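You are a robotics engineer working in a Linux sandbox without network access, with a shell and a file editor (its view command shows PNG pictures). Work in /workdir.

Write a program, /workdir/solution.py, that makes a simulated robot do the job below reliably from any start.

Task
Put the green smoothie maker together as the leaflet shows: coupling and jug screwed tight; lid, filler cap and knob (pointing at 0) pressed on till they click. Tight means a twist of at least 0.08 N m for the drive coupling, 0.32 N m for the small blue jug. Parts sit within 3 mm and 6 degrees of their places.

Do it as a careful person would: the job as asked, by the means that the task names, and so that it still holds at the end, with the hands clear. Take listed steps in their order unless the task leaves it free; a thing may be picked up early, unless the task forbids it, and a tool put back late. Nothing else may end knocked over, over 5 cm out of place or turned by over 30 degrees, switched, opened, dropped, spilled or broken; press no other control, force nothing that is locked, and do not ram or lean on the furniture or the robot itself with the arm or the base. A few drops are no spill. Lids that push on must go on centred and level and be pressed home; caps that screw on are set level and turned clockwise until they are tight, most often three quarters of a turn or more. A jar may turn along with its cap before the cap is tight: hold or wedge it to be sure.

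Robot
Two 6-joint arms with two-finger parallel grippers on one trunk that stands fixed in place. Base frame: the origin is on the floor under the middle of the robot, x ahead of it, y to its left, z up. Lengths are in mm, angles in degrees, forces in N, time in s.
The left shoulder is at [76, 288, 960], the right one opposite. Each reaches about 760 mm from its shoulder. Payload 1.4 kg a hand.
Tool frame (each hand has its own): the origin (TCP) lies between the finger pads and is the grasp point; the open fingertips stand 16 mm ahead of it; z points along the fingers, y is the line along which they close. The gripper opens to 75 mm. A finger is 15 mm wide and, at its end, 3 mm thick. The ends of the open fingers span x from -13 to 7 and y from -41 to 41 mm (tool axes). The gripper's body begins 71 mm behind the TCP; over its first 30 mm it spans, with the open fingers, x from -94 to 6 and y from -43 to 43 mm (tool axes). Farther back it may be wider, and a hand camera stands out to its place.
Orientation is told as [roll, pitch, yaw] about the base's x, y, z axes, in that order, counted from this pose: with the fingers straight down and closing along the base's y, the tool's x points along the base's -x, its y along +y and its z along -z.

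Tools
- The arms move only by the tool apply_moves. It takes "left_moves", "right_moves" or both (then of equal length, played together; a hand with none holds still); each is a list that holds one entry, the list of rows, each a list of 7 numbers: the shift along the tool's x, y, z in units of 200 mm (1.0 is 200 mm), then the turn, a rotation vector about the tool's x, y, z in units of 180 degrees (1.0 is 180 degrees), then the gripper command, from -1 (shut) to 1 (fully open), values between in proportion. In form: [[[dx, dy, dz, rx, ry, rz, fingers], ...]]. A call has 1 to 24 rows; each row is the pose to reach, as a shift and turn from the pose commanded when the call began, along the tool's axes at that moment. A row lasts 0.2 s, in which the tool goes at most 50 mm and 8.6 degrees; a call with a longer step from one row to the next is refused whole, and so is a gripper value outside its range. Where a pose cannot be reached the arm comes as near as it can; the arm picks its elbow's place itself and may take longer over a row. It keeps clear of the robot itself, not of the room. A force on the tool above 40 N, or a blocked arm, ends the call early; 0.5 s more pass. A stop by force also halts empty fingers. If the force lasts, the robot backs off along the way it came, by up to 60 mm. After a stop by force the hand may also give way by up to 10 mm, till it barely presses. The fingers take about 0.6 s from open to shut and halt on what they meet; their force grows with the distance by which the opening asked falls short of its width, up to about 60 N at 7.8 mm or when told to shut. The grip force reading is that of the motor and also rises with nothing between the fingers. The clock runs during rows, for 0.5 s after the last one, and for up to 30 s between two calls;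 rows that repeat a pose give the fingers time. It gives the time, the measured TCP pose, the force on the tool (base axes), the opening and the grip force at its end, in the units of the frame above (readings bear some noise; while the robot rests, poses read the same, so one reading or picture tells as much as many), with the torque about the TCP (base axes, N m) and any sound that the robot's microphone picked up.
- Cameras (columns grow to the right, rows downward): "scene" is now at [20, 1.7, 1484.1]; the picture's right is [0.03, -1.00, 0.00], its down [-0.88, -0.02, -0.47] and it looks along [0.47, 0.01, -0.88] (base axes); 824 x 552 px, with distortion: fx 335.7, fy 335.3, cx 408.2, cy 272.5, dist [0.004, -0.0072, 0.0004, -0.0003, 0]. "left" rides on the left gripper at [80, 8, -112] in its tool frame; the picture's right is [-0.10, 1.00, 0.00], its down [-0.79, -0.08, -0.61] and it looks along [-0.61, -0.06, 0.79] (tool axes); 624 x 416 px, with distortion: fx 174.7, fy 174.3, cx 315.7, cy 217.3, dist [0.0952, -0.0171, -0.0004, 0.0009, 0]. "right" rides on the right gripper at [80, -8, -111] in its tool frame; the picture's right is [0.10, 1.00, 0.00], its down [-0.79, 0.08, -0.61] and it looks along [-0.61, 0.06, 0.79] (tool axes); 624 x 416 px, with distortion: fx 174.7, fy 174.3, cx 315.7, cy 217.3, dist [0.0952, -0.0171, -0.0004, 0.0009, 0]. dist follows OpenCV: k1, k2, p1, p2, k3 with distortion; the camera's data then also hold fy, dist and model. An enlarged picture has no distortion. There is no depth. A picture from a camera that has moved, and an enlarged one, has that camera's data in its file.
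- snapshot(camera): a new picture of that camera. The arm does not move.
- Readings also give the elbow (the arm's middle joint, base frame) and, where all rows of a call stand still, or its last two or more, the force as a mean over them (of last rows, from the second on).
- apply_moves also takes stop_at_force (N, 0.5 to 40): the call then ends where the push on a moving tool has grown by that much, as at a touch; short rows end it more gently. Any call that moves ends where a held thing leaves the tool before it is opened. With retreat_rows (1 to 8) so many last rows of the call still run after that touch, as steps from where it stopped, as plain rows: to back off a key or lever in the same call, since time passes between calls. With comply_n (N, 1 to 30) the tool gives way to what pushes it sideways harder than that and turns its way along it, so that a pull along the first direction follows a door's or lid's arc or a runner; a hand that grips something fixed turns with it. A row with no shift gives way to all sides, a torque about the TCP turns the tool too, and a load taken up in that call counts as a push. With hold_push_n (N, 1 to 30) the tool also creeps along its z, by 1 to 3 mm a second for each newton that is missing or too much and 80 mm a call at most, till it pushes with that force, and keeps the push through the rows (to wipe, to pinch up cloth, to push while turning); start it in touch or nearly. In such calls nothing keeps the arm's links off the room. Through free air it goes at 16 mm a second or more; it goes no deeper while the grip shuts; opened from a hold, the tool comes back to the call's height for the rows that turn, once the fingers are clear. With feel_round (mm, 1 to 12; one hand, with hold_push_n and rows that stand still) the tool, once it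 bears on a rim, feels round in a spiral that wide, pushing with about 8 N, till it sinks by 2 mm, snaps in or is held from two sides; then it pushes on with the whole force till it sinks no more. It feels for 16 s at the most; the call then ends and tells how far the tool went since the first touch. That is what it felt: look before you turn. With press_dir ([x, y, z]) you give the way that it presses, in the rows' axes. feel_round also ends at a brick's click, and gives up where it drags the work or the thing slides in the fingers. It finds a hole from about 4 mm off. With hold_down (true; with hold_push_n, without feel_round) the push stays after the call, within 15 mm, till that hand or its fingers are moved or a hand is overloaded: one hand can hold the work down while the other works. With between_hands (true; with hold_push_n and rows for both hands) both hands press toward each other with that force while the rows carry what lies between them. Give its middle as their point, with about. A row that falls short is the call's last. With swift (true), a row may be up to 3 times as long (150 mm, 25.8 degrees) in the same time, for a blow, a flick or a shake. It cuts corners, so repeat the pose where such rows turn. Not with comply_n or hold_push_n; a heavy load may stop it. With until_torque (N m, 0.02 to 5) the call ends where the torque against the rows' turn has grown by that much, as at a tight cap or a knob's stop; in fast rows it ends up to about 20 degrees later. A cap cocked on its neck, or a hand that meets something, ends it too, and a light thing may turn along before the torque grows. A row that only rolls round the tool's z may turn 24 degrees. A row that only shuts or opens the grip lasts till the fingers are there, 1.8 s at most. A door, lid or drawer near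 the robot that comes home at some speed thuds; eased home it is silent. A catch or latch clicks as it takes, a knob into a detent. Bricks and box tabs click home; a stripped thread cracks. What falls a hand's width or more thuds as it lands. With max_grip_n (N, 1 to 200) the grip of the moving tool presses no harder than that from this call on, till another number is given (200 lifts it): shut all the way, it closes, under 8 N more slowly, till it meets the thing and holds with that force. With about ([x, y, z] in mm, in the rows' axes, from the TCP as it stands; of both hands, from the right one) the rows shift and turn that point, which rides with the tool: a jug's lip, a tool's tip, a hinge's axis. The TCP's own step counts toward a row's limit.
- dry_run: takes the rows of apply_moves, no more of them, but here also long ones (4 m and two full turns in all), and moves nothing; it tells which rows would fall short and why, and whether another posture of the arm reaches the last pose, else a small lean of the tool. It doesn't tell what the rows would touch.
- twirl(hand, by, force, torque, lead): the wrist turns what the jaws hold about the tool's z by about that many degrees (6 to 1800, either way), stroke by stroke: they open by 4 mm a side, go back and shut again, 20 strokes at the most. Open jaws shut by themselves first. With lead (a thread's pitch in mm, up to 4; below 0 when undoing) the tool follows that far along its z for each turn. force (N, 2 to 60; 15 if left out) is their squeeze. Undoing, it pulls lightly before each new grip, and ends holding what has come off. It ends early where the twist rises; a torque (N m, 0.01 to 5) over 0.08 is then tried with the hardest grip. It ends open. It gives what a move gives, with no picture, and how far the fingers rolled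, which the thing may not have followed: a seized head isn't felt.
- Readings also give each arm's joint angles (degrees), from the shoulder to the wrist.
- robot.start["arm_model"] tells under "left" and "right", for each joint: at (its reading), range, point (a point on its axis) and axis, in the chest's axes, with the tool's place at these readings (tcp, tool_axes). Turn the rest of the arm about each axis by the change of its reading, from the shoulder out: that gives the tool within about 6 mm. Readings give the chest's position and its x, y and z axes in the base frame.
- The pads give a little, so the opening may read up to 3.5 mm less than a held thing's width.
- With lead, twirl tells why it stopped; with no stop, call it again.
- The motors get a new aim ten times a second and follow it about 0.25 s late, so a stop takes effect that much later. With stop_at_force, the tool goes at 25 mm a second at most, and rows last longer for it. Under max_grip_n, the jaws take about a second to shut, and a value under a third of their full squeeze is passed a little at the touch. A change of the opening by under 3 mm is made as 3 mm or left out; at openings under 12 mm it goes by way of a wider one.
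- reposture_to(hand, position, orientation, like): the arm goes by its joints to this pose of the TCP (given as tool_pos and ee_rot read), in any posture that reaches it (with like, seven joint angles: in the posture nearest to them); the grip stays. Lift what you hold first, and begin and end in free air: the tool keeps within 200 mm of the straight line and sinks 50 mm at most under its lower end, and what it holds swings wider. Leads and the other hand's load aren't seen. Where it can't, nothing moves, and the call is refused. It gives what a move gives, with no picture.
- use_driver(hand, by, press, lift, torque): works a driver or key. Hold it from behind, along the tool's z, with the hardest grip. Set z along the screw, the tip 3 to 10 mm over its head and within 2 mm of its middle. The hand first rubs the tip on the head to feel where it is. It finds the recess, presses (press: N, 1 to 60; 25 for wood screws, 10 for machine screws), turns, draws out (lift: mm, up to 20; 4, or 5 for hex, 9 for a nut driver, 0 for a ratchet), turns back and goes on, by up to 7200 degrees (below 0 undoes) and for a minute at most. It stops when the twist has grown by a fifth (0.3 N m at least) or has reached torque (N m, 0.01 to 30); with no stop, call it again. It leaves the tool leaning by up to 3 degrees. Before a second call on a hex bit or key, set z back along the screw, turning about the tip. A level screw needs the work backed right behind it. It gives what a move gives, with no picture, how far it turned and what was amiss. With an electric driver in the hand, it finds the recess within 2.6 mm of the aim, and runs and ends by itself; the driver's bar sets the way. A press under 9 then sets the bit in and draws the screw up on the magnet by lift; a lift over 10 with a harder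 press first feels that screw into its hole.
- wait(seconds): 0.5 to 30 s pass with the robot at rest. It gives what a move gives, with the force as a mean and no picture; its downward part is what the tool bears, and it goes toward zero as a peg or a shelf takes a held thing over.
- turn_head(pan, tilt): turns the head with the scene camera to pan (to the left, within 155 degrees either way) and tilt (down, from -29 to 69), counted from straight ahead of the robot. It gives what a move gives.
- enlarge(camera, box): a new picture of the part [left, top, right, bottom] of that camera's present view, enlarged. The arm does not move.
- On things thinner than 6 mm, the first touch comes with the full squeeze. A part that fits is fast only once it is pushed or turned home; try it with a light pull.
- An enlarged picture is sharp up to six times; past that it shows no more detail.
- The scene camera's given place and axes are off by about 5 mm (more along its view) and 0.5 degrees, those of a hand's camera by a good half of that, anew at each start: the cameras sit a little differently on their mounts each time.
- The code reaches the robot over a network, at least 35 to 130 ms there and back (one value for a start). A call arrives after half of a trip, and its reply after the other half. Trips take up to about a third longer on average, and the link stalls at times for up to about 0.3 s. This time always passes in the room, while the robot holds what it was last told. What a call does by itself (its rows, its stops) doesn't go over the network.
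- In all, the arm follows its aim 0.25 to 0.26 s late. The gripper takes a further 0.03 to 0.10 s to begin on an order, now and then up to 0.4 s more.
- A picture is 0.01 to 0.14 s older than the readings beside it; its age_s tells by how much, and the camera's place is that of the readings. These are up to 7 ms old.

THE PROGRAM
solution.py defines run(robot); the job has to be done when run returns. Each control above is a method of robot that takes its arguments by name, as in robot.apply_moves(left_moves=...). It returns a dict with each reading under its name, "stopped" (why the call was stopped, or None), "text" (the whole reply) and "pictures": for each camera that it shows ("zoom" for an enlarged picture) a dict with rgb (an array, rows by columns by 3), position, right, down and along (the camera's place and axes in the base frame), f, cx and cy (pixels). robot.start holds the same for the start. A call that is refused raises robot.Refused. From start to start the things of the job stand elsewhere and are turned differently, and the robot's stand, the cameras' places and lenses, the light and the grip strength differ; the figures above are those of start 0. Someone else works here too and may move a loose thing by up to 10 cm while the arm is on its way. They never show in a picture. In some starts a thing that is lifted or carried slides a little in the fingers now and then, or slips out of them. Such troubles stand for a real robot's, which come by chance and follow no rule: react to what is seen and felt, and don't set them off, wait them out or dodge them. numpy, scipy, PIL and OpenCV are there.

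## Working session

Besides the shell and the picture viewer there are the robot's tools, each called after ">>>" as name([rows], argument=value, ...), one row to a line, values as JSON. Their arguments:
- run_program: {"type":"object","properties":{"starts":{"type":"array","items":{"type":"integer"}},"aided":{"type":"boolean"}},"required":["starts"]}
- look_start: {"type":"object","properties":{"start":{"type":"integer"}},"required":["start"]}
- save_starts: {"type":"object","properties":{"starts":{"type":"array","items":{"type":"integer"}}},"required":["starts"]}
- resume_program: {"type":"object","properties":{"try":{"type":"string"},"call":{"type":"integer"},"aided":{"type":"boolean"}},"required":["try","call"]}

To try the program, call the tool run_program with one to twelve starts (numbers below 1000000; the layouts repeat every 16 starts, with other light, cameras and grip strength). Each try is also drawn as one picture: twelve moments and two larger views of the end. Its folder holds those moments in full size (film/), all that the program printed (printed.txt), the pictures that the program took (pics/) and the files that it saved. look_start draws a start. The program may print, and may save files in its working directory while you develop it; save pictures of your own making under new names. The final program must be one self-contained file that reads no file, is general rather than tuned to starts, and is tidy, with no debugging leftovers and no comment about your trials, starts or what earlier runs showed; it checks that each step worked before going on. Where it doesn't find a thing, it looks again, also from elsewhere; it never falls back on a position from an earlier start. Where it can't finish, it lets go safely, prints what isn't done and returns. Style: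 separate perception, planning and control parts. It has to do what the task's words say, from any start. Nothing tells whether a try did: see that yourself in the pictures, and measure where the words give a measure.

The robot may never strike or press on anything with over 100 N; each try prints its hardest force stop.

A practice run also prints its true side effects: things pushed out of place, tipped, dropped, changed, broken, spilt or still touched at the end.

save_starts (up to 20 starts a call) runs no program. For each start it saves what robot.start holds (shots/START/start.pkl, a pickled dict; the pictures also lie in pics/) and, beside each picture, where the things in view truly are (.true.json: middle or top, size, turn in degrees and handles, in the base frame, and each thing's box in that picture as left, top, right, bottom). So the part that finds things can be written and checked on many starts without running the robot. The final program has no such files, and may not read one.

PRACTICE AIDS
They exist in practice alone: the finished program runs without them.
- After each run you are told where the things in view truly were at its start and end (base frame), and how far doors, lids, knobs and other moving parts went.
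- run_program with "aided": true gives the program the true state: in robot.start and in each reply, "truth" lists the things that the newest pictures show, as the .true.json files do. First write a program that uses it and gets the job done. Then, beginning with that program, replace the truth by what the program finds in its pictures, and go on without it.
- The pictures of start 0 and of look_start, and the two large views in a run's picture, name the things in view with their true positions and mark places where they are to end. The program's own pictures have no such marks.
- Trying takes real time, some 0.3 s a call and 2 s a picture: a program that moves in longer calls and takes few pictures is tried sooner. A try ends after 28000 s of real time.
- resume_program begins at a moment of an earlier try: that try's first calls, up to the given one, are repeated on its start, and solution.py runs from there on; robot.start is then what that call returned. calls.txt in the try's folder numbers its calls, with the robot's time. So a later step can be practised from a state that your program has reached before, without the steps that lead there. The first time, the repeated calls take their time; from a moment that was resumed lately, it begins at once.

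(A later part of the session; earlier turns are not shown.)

```bash
cd /workdir && sed -n 1091,1640p solution.py
```

```text
# =============================================================================
# Planning: clearance, grasps and routes
# =============================================================================

# What each thing fills: tubes (inner radius, outer radius, bottom, top) and boxes (low corner, high corner).
BULK = {
    "base": ([(0, 63, 0, 55), (0, 57, 55, 82), (0, 50, 82, COLLAR_FLOOR), (COLLAR_IN, COLLAR_OUT, 90, COLLAR_TOP)],
             [((40, -43, 0), (134.5, 43, 34.5))]),
    "knob": ([(0, 16, 0, 18)], []),
    "coupling": ([(0, 15, 0, 12)], []),
    "foot": ([(0, 35, 0, FOOT_FLOOR), (31, 35, 0, 32)], [((-45, -7, 0), (45, 7, 10))]),
    "ring": ([(23, 30, 0, 4)], []),
    "jug": ([(26, 31, 0, 12), (26, 44, 12, 35), (42, 50, 35, 95), (49, 53, 95, 125), (52, 55, 125, 150)],
            [((48, -7, 46), (99, 7, 138))]),
    "lid": ([(0, 58, 0, 15), (18, 26, 0, 30)], []),
    "cap": ([(0, 22, 0, 28)], []),
    "robot": ([], [((-100, -450, 793), (PLATE_FRONT, 450, PLATE_TOP)),
                   ((0, 240, 850), (120, 360, 990)), ((0, -360, 850), (120, -240, 990))]),
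    "table": ([], [((-2000, -2000, 0), (2000, 2000, TRAY))]),
}
HAND_BODY = np.array([*((x, y, -88, 19) for x in (-78, -44, -10) for y in (-32, 0, 32)), *((-84, y, -59, 9) for y in range(-36, 37, 12)),
                      *((-44, 0, z, 38) for z in (-125, -165, -205))])
SIGHT_LINE = np.linspace((16, 0, -15, 8), (72, 0, -100, 3), 6)


def top_of(name):
    return max(tube[3] for tube in BULK[name][0])


def clearance(spheres, things):
    """The least gap between spheres (..., n, 4) and the named things at their poses."""
    points, least = spheres[..., :3], np.inf
    for name, pose in things.items():
        local = pose.inv @ points
        flat = np.stack([np.hypot(local[..., 0], local[..., 1]), local[..., 2]], axis=-1)
        tubes, boxes = BULK[name]
        spans = [(flat, (r0 or -r1, z0), (r1, z1)) for r0, r1, z0, z1 in tubes] + [(local, *box) for box in boxes]
        for where, low, high in spans:
            outside = np.maximum(np.subtract(low, where), where - high)
            gap = np.linalg.norm(np.maximum(outside, 0), axis=-1) + np.minimum(outside.max(axis=-1), 0)
            least = np.minimum(least, (gap - spheres[..., 3]).min(axis=-1))
    return least


def hand_spheres(opening, side, tip_allowance=0.0):
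    """Spheres (x, y, z, radius) that cover the hand, in the tool's frame."""
    spheres = []
    for back in (0, 7, 15, 24, 35, 48, 63, 80):
        radius = -tip_allowance * max(0, 1 - back / 30)
        for x in np.linspace(-7 - 0.9 * back, 7, 2 + back // 14):
            for y in (opening / 2, opening / 2 + min(3 + 0.36 * back, 26)):
                spheres += [(x, y, 16 - back, radius), (x, -y, 16 - back, radius)]
    return np.array([*spheres, *HAND_BODY, (84, 8 * side, -117, 24), (45, 0, -130, 16)], float)


def part_spheres(name, held):
    """Points on the outside of a held part, in the tool's frame."""
    tubes, boxes = BULK[name]
    points = [r * heading(a) + z * UP for _, r, *ends in tubes for z in ends for a in range(0, 360, 30)]
    points += [corner for box in boxes for edge in box_edges(*box) for corner in edge]
    return np.hstack([held @ np.array(points), np.zeros((len(points), 1))])


def placed(spheres, poses):
    return np.array([np.hstack([pose @ spheres[:, :3], spheres[:, 3:]]) for pose in poses])


def room(spheres, poses, things):
    """The clearance of the hand's spheres at each pose."""
    return clearance(placed(spheres, poses), things)


class Grip:
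    """How a part is taken, with the fingertips at that height: across its middle, or by its wall.

    The wall has that radius. The fingers come from the part's top (end 1) or, on a toppled part, from its bottom (end -1).
    Beyond the greatest lean the camera no longer sees the part's seat.
    """

    def __init__(self, name, opening, height, weight=0.0, wall=0.0, force=200, greatest_lean=90, end=1):
        self.name, self.opening, self.height, self.weight = name, opening, height, weight
        self.wall, self.force, self.greatest_lean, self.end = wall, force, greatest_lean, end
        self.depth = top_of(name) - height if end > 0 else height

    def outward(self, part):
        """The way in which the fingers come off a part at that pose."""
        return self.end * part.R[:, 2] if part.toppled else UP

    def way_off(self, part, gap):
        """The shift that takes the fingertips off the part and leaves a gap."""
        return (self.depth + gap) * self.outward(part)

    def pose(self, part, yaw, lean, side=0, tip=0.0):
        """The tool's pose at a part, which may lie askew or is to be tipped with its far side down."""
        middle = part @ ((self.height + self.end * 0.2 * max(0, lean - 50)) * UP)
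        axes, across = tool_axes(yaw, lean), side * self.wall * heading(yaw + 90)
        toe = axes @ [7 if lean >= 0 else -7, 0, 16]
        pose = Pose(middle + across - (axes @ [1, 0, 9]) * [1, 1, 0] - toe[2] * UP, axes)
        if part.tilt > 4.5:
            pose = pose.turned(rot_vector(rot_between(UP, self.end * part.R[:, 2])), middle)
        return pose.turned(side * tip * heading(yaw), part.p - across) if tip else pose


GRIPS = {grip.name: grip for grip in (
    Grip("base", 32, COLLAR_FLOOR + 1, wall=40.4),
    Grip("knob", 44, 3),
    Grip("coupling", 46, 1.5),
    Grip("foot", 24, 22, weight=1.0, wall=33),
    Grip("ring", 16, -3, wall=26.25, force=15),
    Grip("jug", 40, 131, weight=2.0, wall=54, greatest_lean=40),
    Grip("lid", 72, 17.5, weight=0.6),
    Grip("cap", 62, 10.5),
)}
NECK = Grip("jug", 75, 10, weight=2.0, end=-1)
YAWS = np.arange(-180, 180, 5)
LEANS = np.arange(-45, 75, 5)


def awkwardness(lean):
    """The more the tool leans, the lower its camera gets."""
    return max(0, lean - 25) ** 2 / 400


class Planner:
    """Chooses grasps and routes for one arm."""

    def __init__(self, calibration):
        self.calibration, self.side = calibration, calibration.side
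        self.failures, self.spare = [], 3.0

    @property
    def linkage(self):
        return self.calibration.linkage

    def margin(self, pose):
        """How far the joints stay from their limits at a pose; below zero it is out of reach."""
        joints = self.linkage.inverse(pose) - self.calibration.offsets
        return min(np.min(joints - JOINT_LOW), np.min(JOINT_HIGH - joints))

    def within_reach(self, pose):
        joints = self.linkage.inverse(pose, JOINT_LOW[ELBOW] + 3) - self.calibration.offsets
        return np.clip(joints, JOINT_LOW + 3, JOINT_HIGH - 3) + self.calibration.offsets

    def covering(self, spheres, poses):
        """The hand's spheres at each pose, and one more for the motor that stands out from the wrist."""
        chains = [self.linkage.chain(self.linkage.inverse(pose)) for pose in poses]
        motors = [[[*(points[YAW] + 65 * axes[YAW]), 36]] for _, points, axes in chains]
        return np.concatenate([placed(spheres, poses), motors], axis=1)

    def merits(self, grip, part, lean, side, things, rise=35.0, tip=0.0, spare=0.0):
        """How good each of YAWS is for holding the part at that pose, with the camera seeing it; below zero it will not do."""
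        poses, outward = [grip.pose(part, yaw, lean, side, tip) for yaw in YAWS], grip.outward(part)
        reach = np.array([min(self.margin(pose) - 5, self.margin(pose.shifted(rise * outward)) - 1) for pose in poses]) - spare
        merit = np.minimum(reach / 15, 1)
        near = np.flatnonzero(reach > 0)
        if len(near):
            spheres = self.covering(hand_spheres(grip.opening, self.side, 9), [poses[i] for i in near])
            withdrawn = clearance(spheres + [*40 * outward, 0], things if part.toppled else {"robot": Pose()})
            gap = (np.minimum(clearance(spheres, things), withdrawn) - 3) / 8
            merit[near] = np.minimum(merit[near], gap) * 0.6 + 0.4 * merit[near] * (gap > 0)
            if part.p[2] < TRAY + 50:
                screens = {other: pose for other, pose in things.items() if other not in (grip.name, "table")}
                merit[near] *= np.interp(room(SIGHT_LINE, [poses[i] for i in near], screens), [-20, -1, 0], [0.02, 0.45, 1])
        straight = np.cos(np.radians(YAWS - bearing(part.p - self.linkage.root)))
        return np.where(merit > 0, merit + 0.1 * (1 + straight) + 0.15 * np.cos(np.radians(2 * lean - 30)), -1.0)

    def table(self, grip, part, things, leans=LEANS, **options):
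        sides = (-1, 1) if grip.wall else (0,)
        return {(lean, side): self.merits(grip, part, lean, side, things, **options) for lean in leans for side in sides}

    def route(self, start, end, spheres, things):
        """Poses from start to end by way of the joints, raised as far as it takes to stay clear."""
        wanted = min(18.0, *clearance(self.covering(spheres, [start, end]), things)) - 1
        best, widest = None, -np.inf
        for level in np.arange(min(start.p[2], end.p[2]), 1130, 25):
            stations = [self.linkage.inverse(start)]
            stations += [self.within_reach(pose.raised(level - pose.p[2])) for pose in (start, end) if level > pose.p[2]]
            stations.append(self.linkage.inverse(end))
            path = [self.linkage.forward(joints) for a, b in zip(stations, stations[1:])
                    for joints in np.linspace(a, b, int(np.abs(b - a).max() / 4) + 2)[1:]]
            gap = clearance(self.covering(spheres, path), things).min()
            if gap > widest + 0.5:
                best, widest = path, gap
            if gap >= wanted:
                break
        return best

    def vantage(self, point, swing, lean, back, up, things):
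        """A pose within easy reach from which the hand's camera sees a point below the fingers."""
        yaw = bearing(point - self.linkage.root) + swing
        for extra in range(0, 50, 5):
            for rise in (0, 40, 80):
                pose = Pose(point + (up + rise) * UP - (back + extra) * heading(yaw), tool_axes(yaw, lean + extra))
                if self.margin(pose) > 10 and room(hand_spheres(75, self.side), [pose], things)[0] > 25:
                    return pose
        return None

    @contextmanager
    def trial(self, grip, part, grasp):
        """Notes a grasp on a part at that pose as failed, unless all goes well."""
        self.failures.append((grip, part, grasp))
        yield
        self.failures.pop()

    def grasps(self, grip, scene, **options):
        """The merits of the grasps on a part where it is; those like one that has failed on it there count less."""
        part = scene.things[grip.name]
        table = self.table(grip, part, scene.around(), **options)
        for failed, place, (failed_yaw, failed_lean, _) in self.failures:
            for (lean, _), merits in table.items() if failed is grip and part.gap(place)[0] < 20 else ():
                alike = (np.abs(wrap(YAWS - failed_yaw)) < 12) & (abs(lean - failed_lean) < 12) & (merits > 0.1)
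                merits[alike] = 0.1 + 0.2 * (merits[alike] - 0.1)
        return table

    def pickings(self, name, scene):
        """The merits of the grasps in which a loose part can be taken, as nearly as can be within its lanes."""
        astray = np.zeros(len(YAWS))
        for toward, spread in scene.lanes.get(name, ()):
            astray = np.maximum(astray, np.abs(wrap(YAWS - toward, 180)) - spread)
        return narrowed(self.grasps(GRIPS[name], scene), *(lambda lean, most=most: astray <= most for most in (0, 5, 10, 20)))

    def seatings(self, name, scene):
        """The merits of the grasps in which a part can be set on its seat with the camera watching, with reach to spare."""
        for spare in np.arange(self.spare + 6 * (name == "ring"), -1, -3):
            puts = self.table(GRIPS[name], scene.seat(name), scene.around(name), rise=25, tip=SEATS[name].tip, spare=spare)
            if best_merit(puts) > 0.3:
                break
        least = min([lean for (lean, _), put in puts.items() if put.max() > 0.3], default=90)
        return narrowed(puts, lambda lean: outlook(name, scene) & (lean <= max(least, GRIPS[name].greatest_lean)))

    def transfer(self, name, scene):
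        """The grasp (yaw, lean, side) that suits both a part's place and its seat, and the part's turn on the seat; or None."""
        part, puts, period = scene.things[name], self.seatings(name, scene), SEATS[name].period
        if best_merit(puts) < 0:
            raise Trouble(f"the seat of the {name} is out of reach")
        scores, grasps = common_grasps(self.pickings(name, scene), puts)
        turns = wrap(part.yaw - scene.seat(name).yaw + YAWS)
        scores[np.abs(misfit(turns, period)) > 2.6] = -np.inf
        best = scores.argmax()
        return (grasps[best], turns[best] - misfit(turns[best], period)) if scores[best] > -4 else None

    def stopover(self, name, scene):
        """A grasp and a free place on the worktop, with the right turn, for a part that can't go straight to its seat; or None."""
        part, picks, seatings = scene.things[name], self.pickings(name, scene), self.seatings(name, scene)
        spots = [spot for spot in free_spots(name, scene)
                 if spot[0] > 230 + SHAPES[name].radius and np.hypot(*(spot - self.linkage.root)[:2]) < 570]
        if scene.on_worktop(name) and not (spots and scene.lanes.get(name)):
            spots.append(np.append(scene.stands.get(name, part.p)[:2] if part.toppled else part.p[:2], TRAY))
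        turns = part.yaw - scene.seat(name).yaw + YAWS[:, None] + YAWS
        choices = []
        while spots and len(choices) < 5 and best_merit(picks) > 0.1:
            spot = min(spots, key=lambda spot: np.linalg.norm(spot - part.p))
            spots = [other for other in spots if np.linalg.norm(other - spot) > 15 + SHAPES[name].radius / 2]
            puts = self.table(GRIPS[name], upright(spot), scene.around(name))
            there, grasps = common_grasps(picks, puts, least=0.1)
            onward = minimum_filter1d(common_grasps(puts, seatings, least=0.15)[0], 5, mode="wrap")
            scores = (there[:, None] + onward - 0.1 * np.abs(misfit(turns, SEATS[name].period))).max(axis=1)
            best = scores.argmax()
            if np.isfinite(scores[best]):
                choices.append((scores[best] - 0.05 * len(choices), grasps[best], upright(spot, part.yaw + YAWS[best])))
        return max(choices, key=lambda choice: choice[0])[1:] if choices else None

    def turnabout(self, name, scene):
        """A grasp on the neck of the toppled jug, and where to lay it down with its mouth nearer to an arm; or None."""
        def remoteness(pose):
            return min(abs(np.hypot(*(pose @ (250 * UP) - Linkage(side).root)[:2]) - 330) for side in (-1, 1))

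        picks = {key: pick for key, pick in self.grasps(NECK, scene, leans=np.arange(-90, 91, 10)).items() if pick.max() > 0.2}
        places = [place for place in resting_places(name, scene) if remoteness(place) < remoteness(scene.things[name]) - 40
                  and np.hypot(*(place.p - self.linkage.root)[:2]) < 620]
        places.sort(key=lambda place: remoteness(place) + 0.3 * place.gap(scene.things[name])[0])
        for place in places if picks else ():
            puts = {key: self.merits(NECK, place, *key, scene.around(name)) for key in picks}
            merit, grasp = lasting_grasp(picks, puts, wrap(place.yaw - scene.things[name].yaw))
            if merit > 0.2:
                return grasp, place
        return None

    def stroke(self, name, scene, angle):
        """The grasp from which a seated part can be turned farthest toward that angle."""
        part = scene.things[name]
        starts = self.grasps(GRIPS[name], scene, leans=LEANS[::2], rise=20)
        ways = self.table(GRIPS[name], part, scene.around(name), LEANS[::2], rise=10, spare=7)
        best = (-np.inf,)
        for key, start in starts.items():
            turn = np.minimum(free_turn(ways[key], int(np.sign(angle)) or 1), abs(angle))
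            end = ways[key][(np.arange(len(YAWS)) + (np.sign(angle) * turn / 5).astype(int)) % len(YAWS)]
            score = (turn + 25 * (start + end)) * np.where(outlook(name, scene), 1, 0.2) - 40 * awkwardness(key[0])
            score[start <= 0] = -np.inf
            best = max(best, (score.max(), (YAWS[score.argmax()], *key)))
        if not np.isfinite(best[0]):
            raise Trouble(f"the {name} is out of reach")
        return best[1]

    def tuck(self, name, scene, toward):
        """The grasp that has the fingers at that side of a part on its seat."""
        scores = {(lean, side): np.where(merits > 0, merits - awkwardness(lean) + 4 * side * np.sin(np.radians(toward - YAWS)), 0)
                  for (lean, side), merits in self.seatings(name, scene).items()}
        key = max(scores, key=lambda key: scores[key].max())
        return (YAWS[scores[key].argmax()], *key)

    def drag(self, name, scene, change):
        """The grasp on the collar or the foot by which the base can be slid as asked, and that change; None if there is none."""
        base, part = scene.things["base"], scene.things[name]
        there = {other: change @ pose if other in scene.mounted else pose for other, pose in scene.around().items()}
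        starts, ends = self.table(GRIPS[name], part, scene.around()), self.table(GRIPS[name], change @ part, there)
        off_slot = (np.abs(wrap(YAWS - base.yaw, 180)) > 27) | (name != "base")
        merit, grasp = lasting_grasp({key: start * off_slot for key, start in starts.items()}, ends, change.yaw)
        return (grasp, change) if merit > 0 else None

    def free_way(self, name, scene, grasp, angle):
        """How far toward that angle the hand can turn a seated part in that grasp; only short turns may go near the limits."""
        yaw, lean, side = grasp

        def free(spare):
            merits = self.merits(GRIPS[name], scene.seat(name), lean, side, scene.around(name), rise=10, spare=spare)
            return free_turn(merits, int(np.sign(angle)) or 1)[np.argmin(np.abs(wrap(YAWS - yaw)))]

        return np.sign(angle) * min(max(free(7), min(free(0), 25)), abs(angle))


def outlook(name, scene):
    """For each of YAWS, whether the camera has a good view of a part's seat."""
    toward, spread = SEATS[name].sector
    return np.abs(wrap(YAWS + 180 - scene.seat(name).yaw - toward)) <= spread


def best_merit(table):
    return max(merits.max() for merits in table.values())


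def narrowed(table, *rules):
    """A table of merits with only the yaws that a rule allows at each lean, by the first rule that leaves a good grasp."""
    for allowed in rules:
        kept = {key: np.where(allowed(key[0]), merits, -1.0) for key, merits in table.items()}
        if best_merit(kept) > 0.3:
            return kept
    return table


def misfit(turn, period):
    """By how much a part's turn on its seat is off the nearest one that fits."""
    return wrap(turn, period) if period else 0 * turn


def common_grasps(picks, puts, least=0.0):
    """For each of YAWS as the hand's turn on the way: the score of the best grasp that has merit in both tables, and that grasp."""
    keys = sorted(picks.keys() & puts.keys())
    ends = (np.arange(len(YAWS))[:, None] + YAWS // 5) % len(YAWS)
    scores = []
    for key in keys:
        pick, put = picks[key][:, None], puts[key][ends]
        both = np.minimum(pick, put)
        scores.append(np.where(both > least, both + 0.1 * (pick + put) - awkwardness(key[0]), -np.inf))
    scores = np.vstack(scores)
    return scores.max(axis=0), [(YAWS[row % len(YAWS)], *keys[row // len(YAWS)]) for row in scores.argmax(axis=0)]


def lasting_grasp(starts, ends, turn):
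    """The best grasp that has merit both before and after a turn about the upright, as (merit, grasp)."""
    merits = {key: np.minimum(starts[key], np.roll(ends[key], -round(turn / 5))) for key in starts}
    key = max(merits, key=lambda key: merits[key].max())
    return merits[key].max(), (YAWS[merits[key].argmax()], *key)


def free_turn(merits, way):
    """For each of YAWS, by how many degrees the hand can go on turning that way."""
    free = [np.roll(merits, -way * k) > 0.2 for k in range(1, 25)]
    return 5 * np.cumprod(free, axis=0).sum(axis=0)


def among(places, points):
    """Which points lie between places that are known to be on the worktop, or nearly so."""
    hull = cv2.convexHull(np.float32(places)[:, :2].copy())
    return np.array([cv2.pointPolygonTest(hull, tuple(point[:2]), True) > -4 for point in points])


def free_spots(name, scene):
    """Places between those where things have stood that are level and leave room for a part."""
    spots = WORKTOP[::4, ::4].reshape(-1, 3)
    spots = spots[among(scene.places, spots)]
    stand, width = BULK[name][0][0][1], np.abs(part_spheres(name, Pose())[:, :2]).max()
    disc = np.vstack([circle(radius, int(radius)) for radius in np.arange(4, max(stand + 8, 35), 5)])
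    spheres = np.hstack([spots + top_of(name) / 2 * UP, np.full((len(spots), 1), width + 12)])
    return spots[scene.worktop.plain(spots[:, None] + disc).all(axis=1) & (clearance(spheres[:, None], scene.around(name, "table")) > 0)]


def resting_places(name, scene):
    """Poses in which a toppled part lies clear of the other things, with both ends between places where things have stood."""
    part, spots = scene.things[name], WORKTOP[::13, ::13].reshape(-1, 3)
    known = [*scene.places, part.p, part @ (top_of(name) * UP)]
    shifts = (spots[among(known, spots)] - part.p) * [1, 1, 0]
    places = [part.turned(turn * UP, part.p).shifted(shift) for turn in range(-150, 151, 30) for shift in shifts]
    clear = room(part_spheres(name, Pose()), places, scene.around(name, "table")) > 15
    return list(np.array(places)[clear & among(known, [place @ (top_of(name) * UP) for place in places])])


def handier_place(scene):
    """Where the base should be slid over the bare table so that both arms reach it well; None if it may stay."""
    base = scene.things["base"]
    left, right = Linkage(1).root, Linkage(-1).root
    wrists = SHAFT + 100 * np.array([heading(angle) for angle in (-74, 0, 74)])

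    def stretch(pose):
        knob = np.linalg.norm((pose @ wrists - left)[:, :2], axis=1).min() + 45
        return max(500, knob * ("knob" not in scene.mounted), *(np.hypot(*(pose.p - root)[:2]) for root in (left, right)))

    def cost(pose):
        distance, turn = base.gap(pose)
        return stretch(pose) + 0.1 * distance + 0.4 * turn

    if stretch(base) < 545:
        return None
    outline = [(x, y, 0) for x in range(50, 147, 4) for y in (-44, 44)] + [(146, y, 0) for y in range(-44, 45, 4)]
    outline = np.vstack([circle(62, 90), outline])
    places = [upright(base.p + distance * heading(direction), base.yaw + turn) for direction in range(100, 261, 4)
              for distance in range(8, 230, 4) for turn in (0, -10, 10, -25, 25)]
    for place in sorted(places, key=cost):
        if cost(place) > cost(base) - 15:
            return None
        if all(scene.worktop.bare(base.toward(place, share) @ outline).all() for share in np.linspace(1, 0.1, 19)):
            return place
    return None


# =============================================================================
# Control
# =============================================================================


def tool_reading(reply, name):
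    roll, pitch, yaw = reply[name + "_ee_rot"]
    return Pose(reply[name + "_tool_pos"], rot_z(yaw) @ rot([0, pitch, 0]) @ rot([roll, 0, 0]) @ TOOL_DOWN)


def between(start, end, step, turn):
    """Poses along the straight way from start (left out) to end."""
    distance, angle = start.gap(end)
    count = max(1, int(np.ceil(max(distance / step, angle / turn) - 1e-6)))
    return [start.toward(end, k / count) for k in range(1, count + 1)]


def pushing(pose, point, force, twist=0.0):
    """The load about the TCP that pushes down through a point and twists clockwise."""
    return np.concatenate([-force * UP, np.cross(point - pose.p, -force * UP) / 1000 - twist * UP])


def zoom_box(picture, local, radii):
    """The 3:2 box of a camera's plain picture that shows spheres given in the camera's frame."""
    height, width = picture["rgb"].shape[:2]
    depth = np.maximum(local[:, 2:], 20.0)
    flat = np.clip(local[:, :2] / depth, -1.8, 1.8)
    square = np.sum(flat ** 2, axis=1, keepdims=True)
    k1, k2 = picture["dist"][:2]
    pixels = flat * (1 + k1 * square + k2 * square ** 2) * picture["f"] + [picture["cx"], picture["cy"]]
    spans = np.reshape(radii, (-1, 1)) * picture["f"] * np.sqrt(1 + square) / depth
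    low, high = np.maximum((pixels - spans).min(axis=0), 0), np.minimum((pixels + spans).max(axis=0), [width, height])
    half = np.clip(np.max((high - low) / [3, 2]), height / 12, height / 2 - 1) * np.array([1.5, 1])
    middle = np.clip((low + high) / 2, half, [width, height] - half)
    return [int(v) for v in (*(middle - half), *(middle + half))]


class Head:
    """Looks at the table with the scene camera."""

    def __init__(self, robot):
        self.robot, self.lens = robot, None

    def glance(self):
        self.robot.turn_head(pan=0, tilt=57)
        self.lens = self.robot.snapshot(camera="scene")["pictures"]["scene"]
        return self.look(WORKTOP[::10, ::10].reshape(-1, 3), 25)

    def look(self, points, radii):
        box = zoom_box(self.lens, camera_pose(self.lens).inv @ np.atleast_2d(points), radii)
        return View(self.robot.enlarge(camera="scene", box=box)["pictures"]["zoom"])


class Arm:
    """Moves one hand to true poses, through soft joints that have friction, and looks with its camera."""

    STIFFNESS = np.array([80.0, 80.0, 80.0, 10.0, 10.0, 10.0])
    SAG = np.array([0.0, 0.0, -0.25, 0.2, 0.0, 0.0])
    FRICTION = np.array([0.38, 0.72, 0.55, 0.3, 0.3, 0.3])
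    SWING_PLAY = 0.16
    SOUNDS = {"snap": "catch", "click": "catch", "pop": "release"}

    def __init__(self, robot, name):
        self.robot, self.name = robot, name
        self.side = 1 if name == "left" else -1
        self.linkage = Linkage(self.side)
        self.heard, self.emptied, self.adrift = set(), False, False
        self.ways, self.load, self.burden = None, np.zeros(6), (np.zeros(3), 0.0)
        self.command = tool_reading(robot.start, name)
        self.joints = self.linkage.inverse(self.command)
        self.read(robot.start)
        self.opening = self.width
        self.lens = robot.start["pictures"][name]
        self.mount, self.pairs = Pose(R=self.reading.R.T @ camera_pose(self.lens).R), []
        self.align(self.lens)
        self.calibration = Calibration(self.side, self.mount)

    def align(self, picture):
        """Learns from a picture taken at rest how its camera's given place follows from the reading: by a mount and a skew."""
        usual = np.array([80, 8 * self.side, -111.5])
        self.pairs.append((np.hstack([self.reading.R, -np.eye(3)]), camera_pose(picture).p - self.reading @ usual))
        rows, gaps = map(np.concatenate, zip(*self.pairs))
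        shifts = np.linalg.solve(rows.T @ rows + np.diag([0.02] * 3 + [0.0002] * 3), rows.T @ gaps)
        self.mount, self.skew = Pose(usual + shifts[:3], self.mount.R), shifts[3:]

    def read(self, reply):
        self.reply = reply
        self.follow(tool_reading(reply, self.name))
        self.width = reply[self.name + "_grip_width"]
        self.force, self.torque = np.array(reply[self.name + "_wrist_force"]), np.array(reply[self.name + "_torque"])
        self.emptied |= "left the tool" in (reply.get("stopped") or "")
        self.heard |= {meaning for line in reply["text"].lower().splitlines() if "heard" in line
                       for word, meaning in self.SOUNDS.items() if word in line}

    def follow(self, reading):
        """Notes the joints for a reading of the tool. The swing has play: it stays put until its motor has crossed the gap."""
        joints = self.linkage.inverse(reading)
        motor = joints[SWING]
        lead = self.linkage.inverse(self.command)[SWING] - motor
        swing = self.joints[SWING] if abs(lead) < 0.2 else motor - lead
        joints[SWING] = np.clip(swing, motor - self.SWING_PLAY, motor + self.SWING_PLAY)
        self.reading, self.joints = reading, joints

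    @property
    def pose(self):
        return self.calibration.tool(self.joints)

    def glance(self):
        return View(self.robot.snapshot(camera=self.name)["pictures"][self.name], self.calibration.camera(self.joints))

    def look(self, points, radii):
        """An enlarged picture of what lies within the radii of the points, taken at rest."""
        for _ in range(3):
            local = self.calibration.camera(self.joints).inv @ np.atleast_2d(points)
            picture = self.robot.enlarge(camera=self.name, box=zoom_box(self.lens, local, radii))["pictures"]["zoom"]
            before, shown = self.reading, camera_pose(picture).shifted(self.skew) @ self.mount.inv
            if before.gap(shown)[0] < 1.2:
                self.follow(shown)
                break
            self.send([self.command])
            if before.gap(self.reading)[0] < 0.4:
                self.align(picture)
                break
        view = View(picture, self.calibration.camera(self.joints))
        view.joints = self.joints
```

```bash
cd /workdir && sed -n 1641,2180p solution.py
```

```text
        return view

    def send(self, commands, **options):
        """Runs commanded poses as rows. Where the arm falls short of one, it goes on from where it has got to."""
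        rows = []
        for command in commands:
            rows += between(rows[-1] if rows else self.command, command, 49.0, 8.4)
        steps = [self.command.inv @ row for row in rows[:24]]
        grip = float(np.clip(self.opening / 37.5 - 1, -1, 1))
        moves = [[[*map(float, step.p / 200), *map(float, rot_vector(step.R) / 180), grip] for step in steps]]
        reply = self.robot.apply_moves(**{self.name + "_moves": moves}, **options)
        self.command = rows[len(steps) - 1]
        self.read(reply)
        if reply.get("stopped") or "out of reach" in reply["text"] or self.adrift:
            self.anchor()
        if reply.get("stopped"):
            raise (Trouble if self.emptied else Blocked)(reply["stopped"].split(";")[0])
        if rows[24:]:
            self.send(rows[24:], **options)

    def anchor(self):
        """Makes the pose that was last read the commanded one, which is not known exactly after a stop or a shortfall."""
        self.command, self.load, self.ways, self.adrift = tool_reading(self.reply, self.name), np.zeros(6), None, True
        position, orientation, angles = (self.reply[self.name + key] for key in ("_tool_pos", "_ee_rot", "_joint angles"))
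        with suppress(self.robot.Refused):
            self.read(self.robot.reposture_to(hand=self.name, position=position, orientation=orientation, like=angles))
            self.adrift = False

    def rest(self):
        self.send([self.command] * 3)

    def strain(self, joints, load):
        """How far the joints' aims must lead for the hand to exert a force (N) and a torque about the TCP (N m)."""
        jacobian = self.linkage.jacobian(joints, self.linkage.forward(joints).p)
        return np.degrees(jacobian.T @ (load * [1e-3, 1e-3, 1e-3, 1, 1, 1]) / self.STIFFNESS)

    def bear_weight(self, point=(0, 0, 0), weight=0.0):
        self.burden = (point, weight)

    def carrying(self, pose):
        """The load that bears the burden: a weight at a point in the hand."""
        return pushing(pose, pose @ self.burden[0], -self.burden[1])

    def aims(self, poses, load):
        """Commands that lead each joint by its friction and its share of the load, to pass through the poses."""
        joints, offsets, band = self.joints, self.calibration.offsets, self.FRICTION
        lead = self.linkage.inverse(self.command) - joints - self.SAG - self.strain(joints, self.load)
        lead = np.clip(lead, -band, band)
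        commands = []
        for count, pose in enumerate(poses, 1):
            target = self.calibration.linkage.inverse(pose, JOINT_LOW[ELBOW] - 3 + offsets[ELBOW]) - offsets
            way, travel = np.sign(target - joints), np.abs(target - joints)
            lead += np.minimum(travel / (0.2 * band), 1) ** 2 * way * np.maximum(band - way * lead, 0)
            share = self.load + (load - self.load) * min(1, count / min(len(poses), 6))
            commands.append(self.linkage.forward(target + lead + self.SAG + self.strain(target, share)))
            joints = target
        return commands

    def move(self, *poses, step=35.0, turn=6.5, load=None):
        """Moves along straight ways through the poses, exerting a load."""
        load = (np.zeros(6) if load is None else np.array(load, float)) + self.carrying(poses[-1])
        path = [self.pose]
        for pose in poses:
            path += between(path[-1], pose, step, turn)
        path += path[-1:] * (int(np.linalg.norm(load - self.load) / 4) + 2 - len(path))
        commands = self.aims(path[1:], load)
        self.load, self.ways = load, None
        self.send(commands)

    def relax(self):
        """Takes the joints' aims back to where they bear the burden and nothing else."""
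        self.load, self.ways = self.carrying(self.pose), None
        self.send([self.linkage.forward(self.joints + self.SAG + self.strain(self.joints, self.load))])

    def rates(self, point):
        """How a point in the hand shifts (x, y, z) and turns about the upright for a degree of each joint."""
        jacobian = self.calibration.linkage.jacobian(self.joints + self.calibration.offsets, point)
        return np.vstack([np.radians(jacobian[:3]), jacobian[5]])

    def change_for(self, point, step):
        """The turns of shoulder and wrist that shift a point in the hand by a small step (x, y, z and maybe a turn)."""
        change, moving = np.zeros(6), [SHOULDER, PITCH, YAW, ROLL][:len(step)]
        change[moving] = np.linalg.solve(self.rates(point)[:len(step), moving], step)
        return change

    def nudge(self, change, rows=1):
        """Turns some joints by small angles while the others stay put in their friction."""
        if self.ways is None:
            aim = self.joints + self.SAG + self.strain(self.joints, self.load)
        else:
            aim = self.linkage.inverse(self.command) - self.ways * self.FRICTION
        self.ways = np.sign(change) * (np.abs(change) > 0.02)
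        self.send([self.linkage.forward(aim + self.ways * self.FRICTION + change * row / rows) for row in range(1, rows + 1)])

    def settle(self, place):
        """Nudges the TCP to a place nearby, as long as small turns of the joints will do."""
        for _ in range(5):
            step = place - self.pose.p
            change = 0.85 * self.change_for(self.pose.p, step)
            if not 1.2 < np.linalg.norm(step) < 12 or np.abs(change).max() > 4 or self.force[2] > 9:
                break
            self.nudge(change)
        self.relax()

    def dip(self, point, depth):
        """Lowers a point in the hand by the shoulder alone, by that depth or until it rests on something."""
        local, rate, asked = self.pose.inv @ point, -self.rates(point)[2, SHOULDER], 0.0
        while True:
            gone = point[2] - (self.pose @ local)[2]
            if gone > depth - 0.7 or asked - gone > 0.8 * rate:
                break
            step = np.clip(depth - gone, 2.0, 6.0 if asked - gone < 0.3 * rate else 2.0)
            self.nudge(np.eye(6)[SHOULDER] * step / rate, int(step / 2))
            asked += step
        self.ways = None

    def set_opening(self, opening, **options):
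        self.opening, self.emptied = opening, False
        self.send([self.command], **options)


# =============================================================================
# Control: what a hand does with the things
# =============================================================================

# A thread is near its end where it resists with the first torque (N m), and at its stop where it resists with the second.
# Both lie well above what is asked, as the joints' friction is in them.
THREADS = {"coupling": (0.22, 0.36), "jug": (0.45, 0.8)}


class Hand:
    """Takes, carries, sets in, turns and presses parts with one arm, checking by its camera."""

    VANTAGES = ((0, 35, 70, 95), (0, 15, 120, 110), (40, 30, 40, 75), (-40, 30, 40, 75), (0, 55, 0, 80))
    LOOKOUTS = ((285, 190, 935, -10), (360, 340, 960, 5), (420, 90, 1000, 10), (520, 300, 980, 25))

    def __init__(self, robot, name, scene):
        self.arm, self.scene = Arm(robot, name), scene
        self.planner = Planner(self.arm.calibration)
        self.mount_known = self.calibrated = False
        self.part = self.home = self.grip = self.grasp = None

    @property
    def part_pose(self):
        return self.arm.pose @ self.scene.held[self.part]

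    @property
    def spheres(self):
        spheres = hand_spheres(max(self.arm.opening, self.arm.width), self.arm.side)
        return np.vstack([spheres, part_spheres(self.part, self.scene.held[self.part])]) if self.part else spheres

    def travel(self, pose):
        self.arm.move(*self.planner.route(self.arm.pose, pose, self.spheres, self.scene.around()), pose)

    def park(self):
        pose = Pose([230, 430 * self.arm.side, 1000], tool_axes(0, 0))
        if self.arm.pose.gap(pose)[0] > 30:
            self.travel(pose)

    # ---- looking ----

    def inspect(self, name, *spheres, **options):
        return self.scene.inspect(self.arm, name, *spheres, **options)

    def locate(self, name, **options):
        """Finds a thing anew; the coupling on its shaft is found by the collar round it."""
        if name != "coupling" or name not in self.scene.mounted:
            return self.inspect(name, **options)
        self.inspect(*COLLAR, **options)
        return self.scene.things[name]

    def calibrate(self, vantages=VANTAGES):
        """Looks at the fingers and, from several sides, at the base to learn where the hand truly is."""
        calibration = self.arm.calibration
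        calibration.add_landmark(self.scene.things["base"])
        self.arm.opening, hits, misses = 75, 0, 0
        for vantage in vantages:
            pose = self.planner.vantage(self.scene.things["base"] @ (COLLAR_TOP * UP), *vantage, self.scene.around())
            if pose is None:
                continue
            self.travel(pose)
            if not self.mount_known:
                self.mount_known = calibration.fit_mount(self.arm.look(self.arm.pose.p, 48), self.arm.width)
            rough = len(calibration.sightings) < 2
            view, fit = self.scene.sight(self.arm, "base", reach=40 if rough else 16 if hits else 25, tilt=5 if rough else 3)
            if fit.quality > 0.75:
                calibration.note(view, fit)
                self.scene.update("base", calibration.landmark())
            hits, misses = hits + (fit.quality > 0.75), misses + (fit.quality <= 0.75)
            if misses > 1:
                break
        self.calibrated = len(calibration.sightings) > 2
        if misses > 1 or not (hits and self.calibrated):
            raise Trouble("the base is not where it was")

    def search(self, name):
        """Looks for a thing on the worktop from several places; tells whether it was found."""
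        known = {other: pose for other, pose in self.scene.around(name).items() if other in SHAPES}
        self.arm.opening = 75
        for x, y, z, lean in self.LOOKOUTS:
            lookout = Pose([x, y * self.arm.side, z], tool_axes(0, lean))
            if self.planner.margin(lookout) > 3 and room(self.spheres, [lookout], self.scene.around())[0] > 20:
                self.travel(lookout)
                pose = find(self.arm, self.arm.glance(), name, self.scene.shape(name, whole=True), known)
                if pose:
                    self.scene.discover(name, pose, lanes(self.arm, name, pose))
                    return True
        return False

    def examine(self, name, where_it_is):
        """Looks at a part on its seat, first from where the hand is if so asked, then from two sides.

        For each look it gives whether the host was seen and the part's pose as seen from the seat, or None.
        """
        shape, watch = SHAPES[name], SEATS[name].watch
        for swing in (None, 0, 35)[not where_it_is:]:
            if swing is not None:
                pose = self.planner.vantage(self.scene.seat(name) @ (shape.height * UP), swing, 25, 30 + 1.5 * shape.radius,
                                            45 + 0.1 * shape.height, self.scene.around())
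                if pose is None:
                    continue
                self.arm.opening = 75
                self.travel(pose)
            _, host = self.scene.sight(self.arm, *watch, reach=10 if swing is None else 22)
            seen = host.quality >= 0.7 and self.scene.credible(self.arm, watch[0], host, np.inf)
            if seen:
                self.scene.update(watch[0], host.pose)
            _, fit = self.scene.sight(self.arm, name, reach=6 if swing is None else 10, tilt=4)
            found = self.scene.seat(name).inv @ fit.pose if fit.sure else None
            yield seen, found

    # ---- taking and letting go ----

    def approach(self, grip, grasp):
        """Brings the open hand over a thing and looks; tells whether it lies as it was thought to."""
        name, expected = grip.name, self.scene.things[grip.name]
        self.arm.opening = grip.opening
        pose = grip.pose(expected, *grasp).shifted(grip.way_off(expected, 14))
        self.travel(pose if name in self.scene.mounted and name != "base" else pose @ Pose((0, 0, -18)))
        try:
            found = self.locate(name, reach=25, tilt=4.0 if expected.toppled else max(2.0, expected.tilt))
        except Trouble:
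            self.scene.lose(name)
            raise
        return expected.gap(found)[0] < 12 and (name not in MARKED or abs(wrap(expected.yaw - found.yaw)) < 6)

    def seize(self, grip, plan):
        """Grips a thing. plan gives a grasp and an aim, or None; the aim is handed on, or None if there was no plan."""
        for tries_left in (2, 1, 0):
            choice = plan()
            if choice is None:
                return None
            with self.planner.trial(grip, self.scene.things[grip.name], choice[0]):
                if self.approach(grip, choice[0]) or not tries_left:
                    self.close_on(grip, choice[0])
                    return choice[1]

    def close_on(self, grip, grasp):
        """Lowers the open fingers round a thing that they are over and shuts them."""
        name, part = grip.name, self.scene.things[grip.name]
        hover, tilt = grip.pose(part, *grasp).shifted(grip.way_off(part, 6)), 4.0 if part.tilt > 3 else 1.5
        if hover.gap(self.arm.pose)[0] > 10:
            self.arm.move(hover)
            with suppress(Trouble):
                self.locate(name, tilt=tilt)
        pose = grip.pose(self.scene.things[name], *grasp)
        if self.planner.margin(pose) < -1:
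            raise Trouble(f"the {name} is out of reach")
        for _ in range(2):
            self.arm.move(pose.raised(3), step=7)
            self.arm.settle(pose.p)
            if self.arm.pose.gap(pose)[0] < 4.5:
                break
        high = self.arm.pose.p[2] - pose.p[2]
        if name == "ring" and high > 2:
            # The inner finger stands on one of the rails that the ring lies on.
            pose = pose.shifted(3.5 * grasp[2] * heading(grasp[0] + 90))
            self.arm.settle(pose.raised(high + 0.5).p)
            self.arm.settle(pose.p)
        if self.arm.pose.gap(pose)[0] > 6:
            raise Trouble(f"the fingers do not get down to the {name}")
        self.arm.set_opening(0, max_grip_n=grip.force)
        if self.arm.width < 20 and not grip.wall:
            self.scene.lose(name)
            raise Trouble(f"the fingers have missed the {name}")
        self.home = self.locate(name, tilt=2 * tilt)
        self.part, self.grip, self.grasp = name, grip, grasp
        self.scene.held[name] = self.arm.pose.inv @ self.home

    def take(self, grip, plan):
        """Lifts a loose part as planned, see seize."""
        aim = self.seize(grip, plan)
        if aim is not None:
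            gripped = self.scene.held[self.part]
            self.arm.bear_weight(gripped @ (top_of(self.part) / 2 * UP), grip.weight)
            self.arm.move(self.arm.pose.raised(25), step=10)
            self.check_hold()
            if self.scene.held[self.part].gap(gripped)[0] > 9:
                raise Trouble(f"the {self.part} has slid in the fingers")
        return aim

    def relocate(self, grip, plan):
        """Takes a loose part and sets it down elsewhere on the worktop, as planned."""
        place = self.take(grip, plan)
        if place is None:
            raise Trouble(f"the {grip.name} and its seat are not both within reach")
        self.put_down(place)

    def check_hold(self):
        """Finds where the part sits in the fingers; it may have slid in them or out of them."""
        for reach, tilt in ((8, 3), (16, 10)):
            _, fit = self.scene.sight(self.arm, self.part, reach=reach, tilt=tilt)
            if fit.sure:
                self.scene.held[self.part] = self.arm.pose.inv @ fit.pose
                return
        raise Trouble(f"the {self.part} has slipped")

    def lower(self):
        """Lets the held part down until it rests."""
        self.arm.dip(self.part_pose.p, 18)
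        self.arm.bear_weight()

    def put_down(self, place):
        pose = place @ self.scene.held[self.part].inv
        self.travel(pose.raised(20))
        self.arm.move(pose.raised(3), step=6)
        self.lower()
        self.scene.things[self.part] = place
        if place is not self.home:
            self.scene.lanes[self.part] = []
        self.let_go()

    def let_go(self, sweep=None):
        """Opens the fingers and draws them up off the part, after sweeping over it by that way if one is given."""
        name, part = self.part, self.part_pose
        self.scene.things[name] = part if part.toppled else upright(self.scene.things[name].p, part.yaw)
        self.forget_part()
        self.arm.relax()
        self.arm.set_opening(self.grip.opening)
        if sweep is not None:
            self.arm.move(self.arm.pose.shifted(sweep), step=3)
        clear = self.arm.pose.shifted(self.grip.way_off(part, 12))
        for _ in range(3):
            self.arm.move(clear, step=10)
            if self.arm.pose.p[2] > clear.p[2] - 8:
                break

    def forget_part(self):
        del self.scene.held[self.part]
        self.part = None
        self.arm.bear_weight()

    def put_back(self):
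        """Sets a loose part down where it came from; one that has caught on its seat stays there."""
        if self.part is None or self.part in self.scene.mounted:
            return
        if self.arm.emptied:
            self.scene.dropped(self.part, self.part_pose)
            return self.forget_part()
        start = self.arm.pose
        self.arm.move(start.raised(16), step=5)
        if self.arm.pose.p[2] - start.p[2] < 7 and self.planner.margin(start.raised(16)) > 0:
            self.arm.move(start, step=5)
            self.scene.things[self.part] = self.part_pose
            self.scene.mounted.append(self.part)
        else:
            self.put_down(self.home)

    def release(self):
        """Opens the hand, whatever state it is in, and lifts it clear."""
        if self.part:
            return self.let_go()
        if self.arm.opening == 0:
            self.arm.set_opening(max(24, self.arm.width + 14))
        if room(self.spheres, [self.arm.pose], self.scene.around())[0] < 3:
            self.arm.move(self.arm.pose.raised(25), step=10)

    def pull(self, place):
        """Slides the base over the table to that pose by its collar, or by the foot that stands in the collar."""
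        name = "foot" if "foot" in self.scene.mounted else "base"
        change = place @ self.scene.things["base"].inv
        if self.seize(GRIPS[name], lambda: self.planner.drag(name, self.scene, change)) is not None:
            base = self.scene.things["base"]
            self.arm.move(change @ self.arm.pose, load=[*9 * unit(place.p - base.p), 0, 0, 0], step=10, turn=3)
            self.scene.update("base", upright(base.p + (self.part_pose.p - self.home.p) * [1, 1, 0],
                                              base.yaw + wrap(self.part_pose.yaw - self.home.yaw)))
            self.let_go()

    # ---- setting in ----

    def gauge(self, seat, keyed=False):
        """How far the held part is from its seat (x, y, z, yaw), by a picture of the host."""
        spec = SEATS[self.part]
        self.inspect(*spec.watch, reach=6)
        seat, part = self.scene.things[spec.host] @ seat, self.part_pose
        return np.append(part.p - seat.p, wrap(part.yaw - seat.yaw) * keyed)

    def set_in(self, turn):
        """Carries the held part over its seat and steers it in."""
        name, spec = self.part, SEATS[self.part]
        seat = spec.pose @ upright((0, 0, 0), turn)
        far = unit(self.scene.held[name].inv.p * [-1, -1, 0])
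        if spec.tip:
            seat = seat @ Pose().turned(spec.tip * np.cross(UP, far), SHAPES[name].radius * far).shifted(-1.5 * far)

        def over(rise):
            return (self.scene.things[spec.host] @ seat).raised(spec.entry + rise) @ self.scene.held[name].inv

        clear = max(22.0, TABLE + COLLAR_TOP + 16 - self.scene.seat(name).p[2] - spec.entry)
        for rise in (clear, 22, 22):
            self.travel(over(rise))
            self.inspect(*spec.watch, reach=20)
            self.check_hold()
            if self.planner.margin(over(8)) < -1:
                self.planner.spare += 6
                raise Trouble(f"the seat of the {name} is out of reach")
            if self.arm.pose.gap(over(22))[0] < 12:
                break
        self.arm.move(over(8), step=8)
        self.steer(seat)
        if spec.tip:
            inward = self.part_pose.R @ far * [1, 1, 0]
            self.arm.nudge(self.arm.change_for(self.part_pose.p, 3 * inward), 2)
            self.arm.dip(self.part_pose.p, self.gauge(seat)[2] - 4.5)
        else:
            self.lower()
        self.scene.mount(name, turn)
        self.grasp = (bearing(self.arm.pose.R[:, 1]) - 90, *self.grasp[1:])
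        if spec.tip:
            self.let_go(sweep=10 * inward)

    def steer(self, seat):
        """Lines the part up over its seat and lowers it until it has entered, aiming a little differently after each miss."""
        spec = SEATS[self.part]
        for count in range(14):
            if self.gauge(seat)[2] < spec.entry - spec.depth:
                return
            aside = 0.55 * spec.play * np.sqrt(count) * heading(180 + 137.5 * count) * [1.3, 0.8, 0]
            aside = rot_z(bearing(self.arm.pose.R[:, 1]) - 90) @ aside
            mouth = (self.scene.things[spec.host] @ seat @ upright((0, 0, 0), 1.2 * np.sin(2 * count))).shifted(spec.entry * UP + aside)
            self.line_up(mouth, spec)
            self.arm.dip(self.part_pose.p, self.part_pose.p[2] - mouth.p[2] + spec.depth + 2)
            self.check_hold()
        raise Trouble(f"the {self.part} does not go in")

    def line_up(self, mouth, spec):
        """Hovers with the held part and sets the wrist so that the shoulder alone will take it to the mouth of its seat."""
        for _ in range(12):
            part = self.part_pose
            askew = wrap(mouth.yaw - part.yaw)
            step = [*(mouth.p - part.p), askew][:3 + (abs(askew) > spec.swivel)]
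            change, rates = self.arm.change_for(part.p, step), self.arm.rates(part.p)
            high = -change[SHOULDER] * rates[2, SHOULDER]
            wrong = np.linalg.norm(change * rates[:2], axis=0) > spec.play / 2
            wrong[ROLL], wrong[SHOULDER] = len(step) > 3, high > 7
            if not wrong.any() or step[2] > spec.depth:
                break
            wrong[SHOULDER] |= high < 1.5
            change[SHOULDER] = (3.5 - high) / rates[2, SHOULDER]
            self.arm.nudge(0.8 * change * wrong)

    def tuck_in(self, name):
        """Pushes a ring that hangs on the rim of its seat against the other side, from within, so that it drops in."""
        low = unit(self.scene.things[name].R[:, 2] * [1, 1, 0])
        offset = (self.scene.things[name].p - self.scene.seat(name).p) * [1, 1, 0]
        grasp, fingers = self.planner.tuck(name, self.scene, bearing(low)), Grip(name, 0, 0)
        self.arm.opening = GRIPS[name].opening
        self.travel(fingers.pose(self.scene.seat(name), *grasp).raised(40))
        self.inspect(*SEATS[name].watch, reach=20)
        self.arm.set_opening(0, max_grip_n=GRIPS[name].force)
        middle = fingers.pose(self.scene.seat(name), *grasp)
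        within = middle.shifted(offset + 6 * low).raised(5)
        self.arm.move(within, step=8)
        self.arm.settle(within.p)
        self.arm.dip(self.arm.pose.p, 12)
        floor = middle.raised(self.arm.pose.p[2] - middle.p[2])
        self.arm.move(floor.shifted(23 * low), step=3, load=[*(2 * low - 1.5 * UP), 0, 0, 0])
        self.arm.move(floor.shifted(10 * low).raised(3), floor.raised(35), step=7)

    # ---- fastening ----

    def take_hold(self, name, angle):
        """Grips a part on its seat, unless it is in the hand, so that it can be turned toward that angle."""
        if self.part is None:
            self.seize(GRIPS[name], lambda: (self.planner.stroke(name, self.scene, angle), angle))

    def leaning(self, pose, force):
        """The load that leans on the held part, through its axis as far as the grip allows."""
        axis = (pose @ self.scene.held[self.part]).p
        return pushing(pose, axis + (pose.p - axis) * (0.5 if self.grip.wall else 0.0), force)

    def press(self):
        """Presses the held part harder and harder until it clicks, then eases off without pulling it up."""
        self.arm.heard, rest = set(), self.arm.pose
        with suppress(Blocked):
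            for force in range(8, 50, 4):
                self.arm.move(self.arm.pose.raised(-1), load=self.leaning(self.arm.pose, force))
                if "catch" in self.arm.heard or self.arm.force[2] > 34:
                    break
        if "catch" in self.arm.heard:
            self.scene.fastened.add(self.part)
        self.arm.move(rest.raised(-4))
        self.arm.relax()

    def twist(self, angle):
        """Turns the held part on its seat as far toward that angle as the arm can; tells how far that is."""
        free = abs(self.planner.free_way(self.part, self.scene, self.grasp, angle)) + 3
        angle = np.clip(angle, -free, free)
        self.turn_about(self.arm.pose, self.part_pose.p, 0, angle, 1.0)
        self.grasp = (self.grasp[0] + angle, *self.grasp[1:])
        return angle

    def turn_about(self, start, axis, begin, end, push):
        poses = [start.turned(a * UP, axis) for a in np.linspace(begin, end, int(abs(end - begin) / 3) + 2)[1:]]
        self.arm.move(*poses, load=self.leaning(poses[-1], push))

    def resistance(self, axis):
        """The torque (N m) against a clockwise turn about an upright axis."""
        return self.arm.torque[2] + np.cross(self.arm.pose.p - axis, self.arm.force)[2] / 1000

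    def screw(self):
        """Turns the held part clockwise for one stroke; gives the angle at which it stopped, or infinity if it ran free.

        Where the fingers or the base give way first, a firm resistance over four steps counts as a stop too.
        """
        start, axis, (firm, hard) = self.arm.pose, self.part_pose.p, THREADS[self.part]
        stroke = -self.planner.free_way(self.part, self.scene, self.grasp, -120)
        turned, torque, resisted = 0.0, firm, 0
        while turned < stroke:
            step = min(stroke - turned, 3.0 if torque > 0.7 * firm else 8.0)
            self.turn_about(start, axis, -turned, -turned - step, 2.0)
            turned, torque = turned + step, self.resistance(axis)
            if torque > hard:
                self.arm.rest()
                torque = self.resistance(axis)
            resisted = resisted + 1 if torque > firm else max(0, resisted - 1)
            if torque > hard or resisted == 4:
                return turned
        return np.inf
```

```bash
cd /workdir && cat strip.py
```

```text
"""Builds the final solution.py from src/, without the development lines."""
import ast, re, sys
ORDER = 'a_head f_kin b_models b_parts c_fit d_calib e_survey g_plan h_control i_hand j_job'.split()
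text = ''.join(open('/workdir/src/%s.py' % f).read() for f in ORDER)
text = ''.join(l for l in text.splitlines(True) if not l.rstrip().endswith('# dev'))
tree = ast.parse(text)
# unused locals / names
defined = set()
for node in ast.walk(tree):
    if isinstance(node, ast.FunctionDef):
        stores = {n.id for n in ast.walk(node) if isinstance(n, ast.Name) and isinstance(n.ctx, ast.Store)}
        args = {a.arg for a in node.args.args + node.args.kwonlyargs} - {'self'}
        loads = {n.id for n in ast.walk(node) if isinstance(n, ast.Name) and isinstance(n.ctx, ast.Load)}
        for name in (stores | args) - loads - {'_'}: print('unused in', node.name, name)
words = re.findall(r'\w+', text)
for node in ast.walk(tree):
    names = []
    if isinstance(node, (ast.FunctionDef, ast.ClassDef)): names = [node.name]
    if isinstance(node, (ast.Import, ast.ImportFrom)): names = [(a.asname or a.name) for a in node.names]
    for n in names:
        if words.count(n) < 2 and not n.startswith('__'): print('never used', n)
attrs = {n.attr for n in ast.walk(tree) if isinstance(n, ast.Attribute) and isinstance(n.ctx, ast.Store)}
read = {n.attr for n in ast.walk(tree) if isinstance(n, ast.Attribute) and isinstance(n.ctx, ast.Load)}
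print('attributes never read', attrs - read)
tops = {t.id for n in tree.body if isinstance(n, ast.Assign) for x in n.targets for t in ast.walk(x) if isinstance(t, ast.Name)}
print('constants never used', [n for n in tops if words.count(n) < 2])
for w in ('log', 'show', 'report', 'fp', 'tinfo', 'truth', 'dev'):
    if re.search(r'(?<![.\w])%s\(' % w, text) or w in ('truth', 'tinfo', 'dev') and w in words: print('LEFTOVER', w)
open('/workdir/solution.py', 'w').write(text)
print('lines', text.count('\n'), 'longest', max(map(len, text.splitlines())))
```

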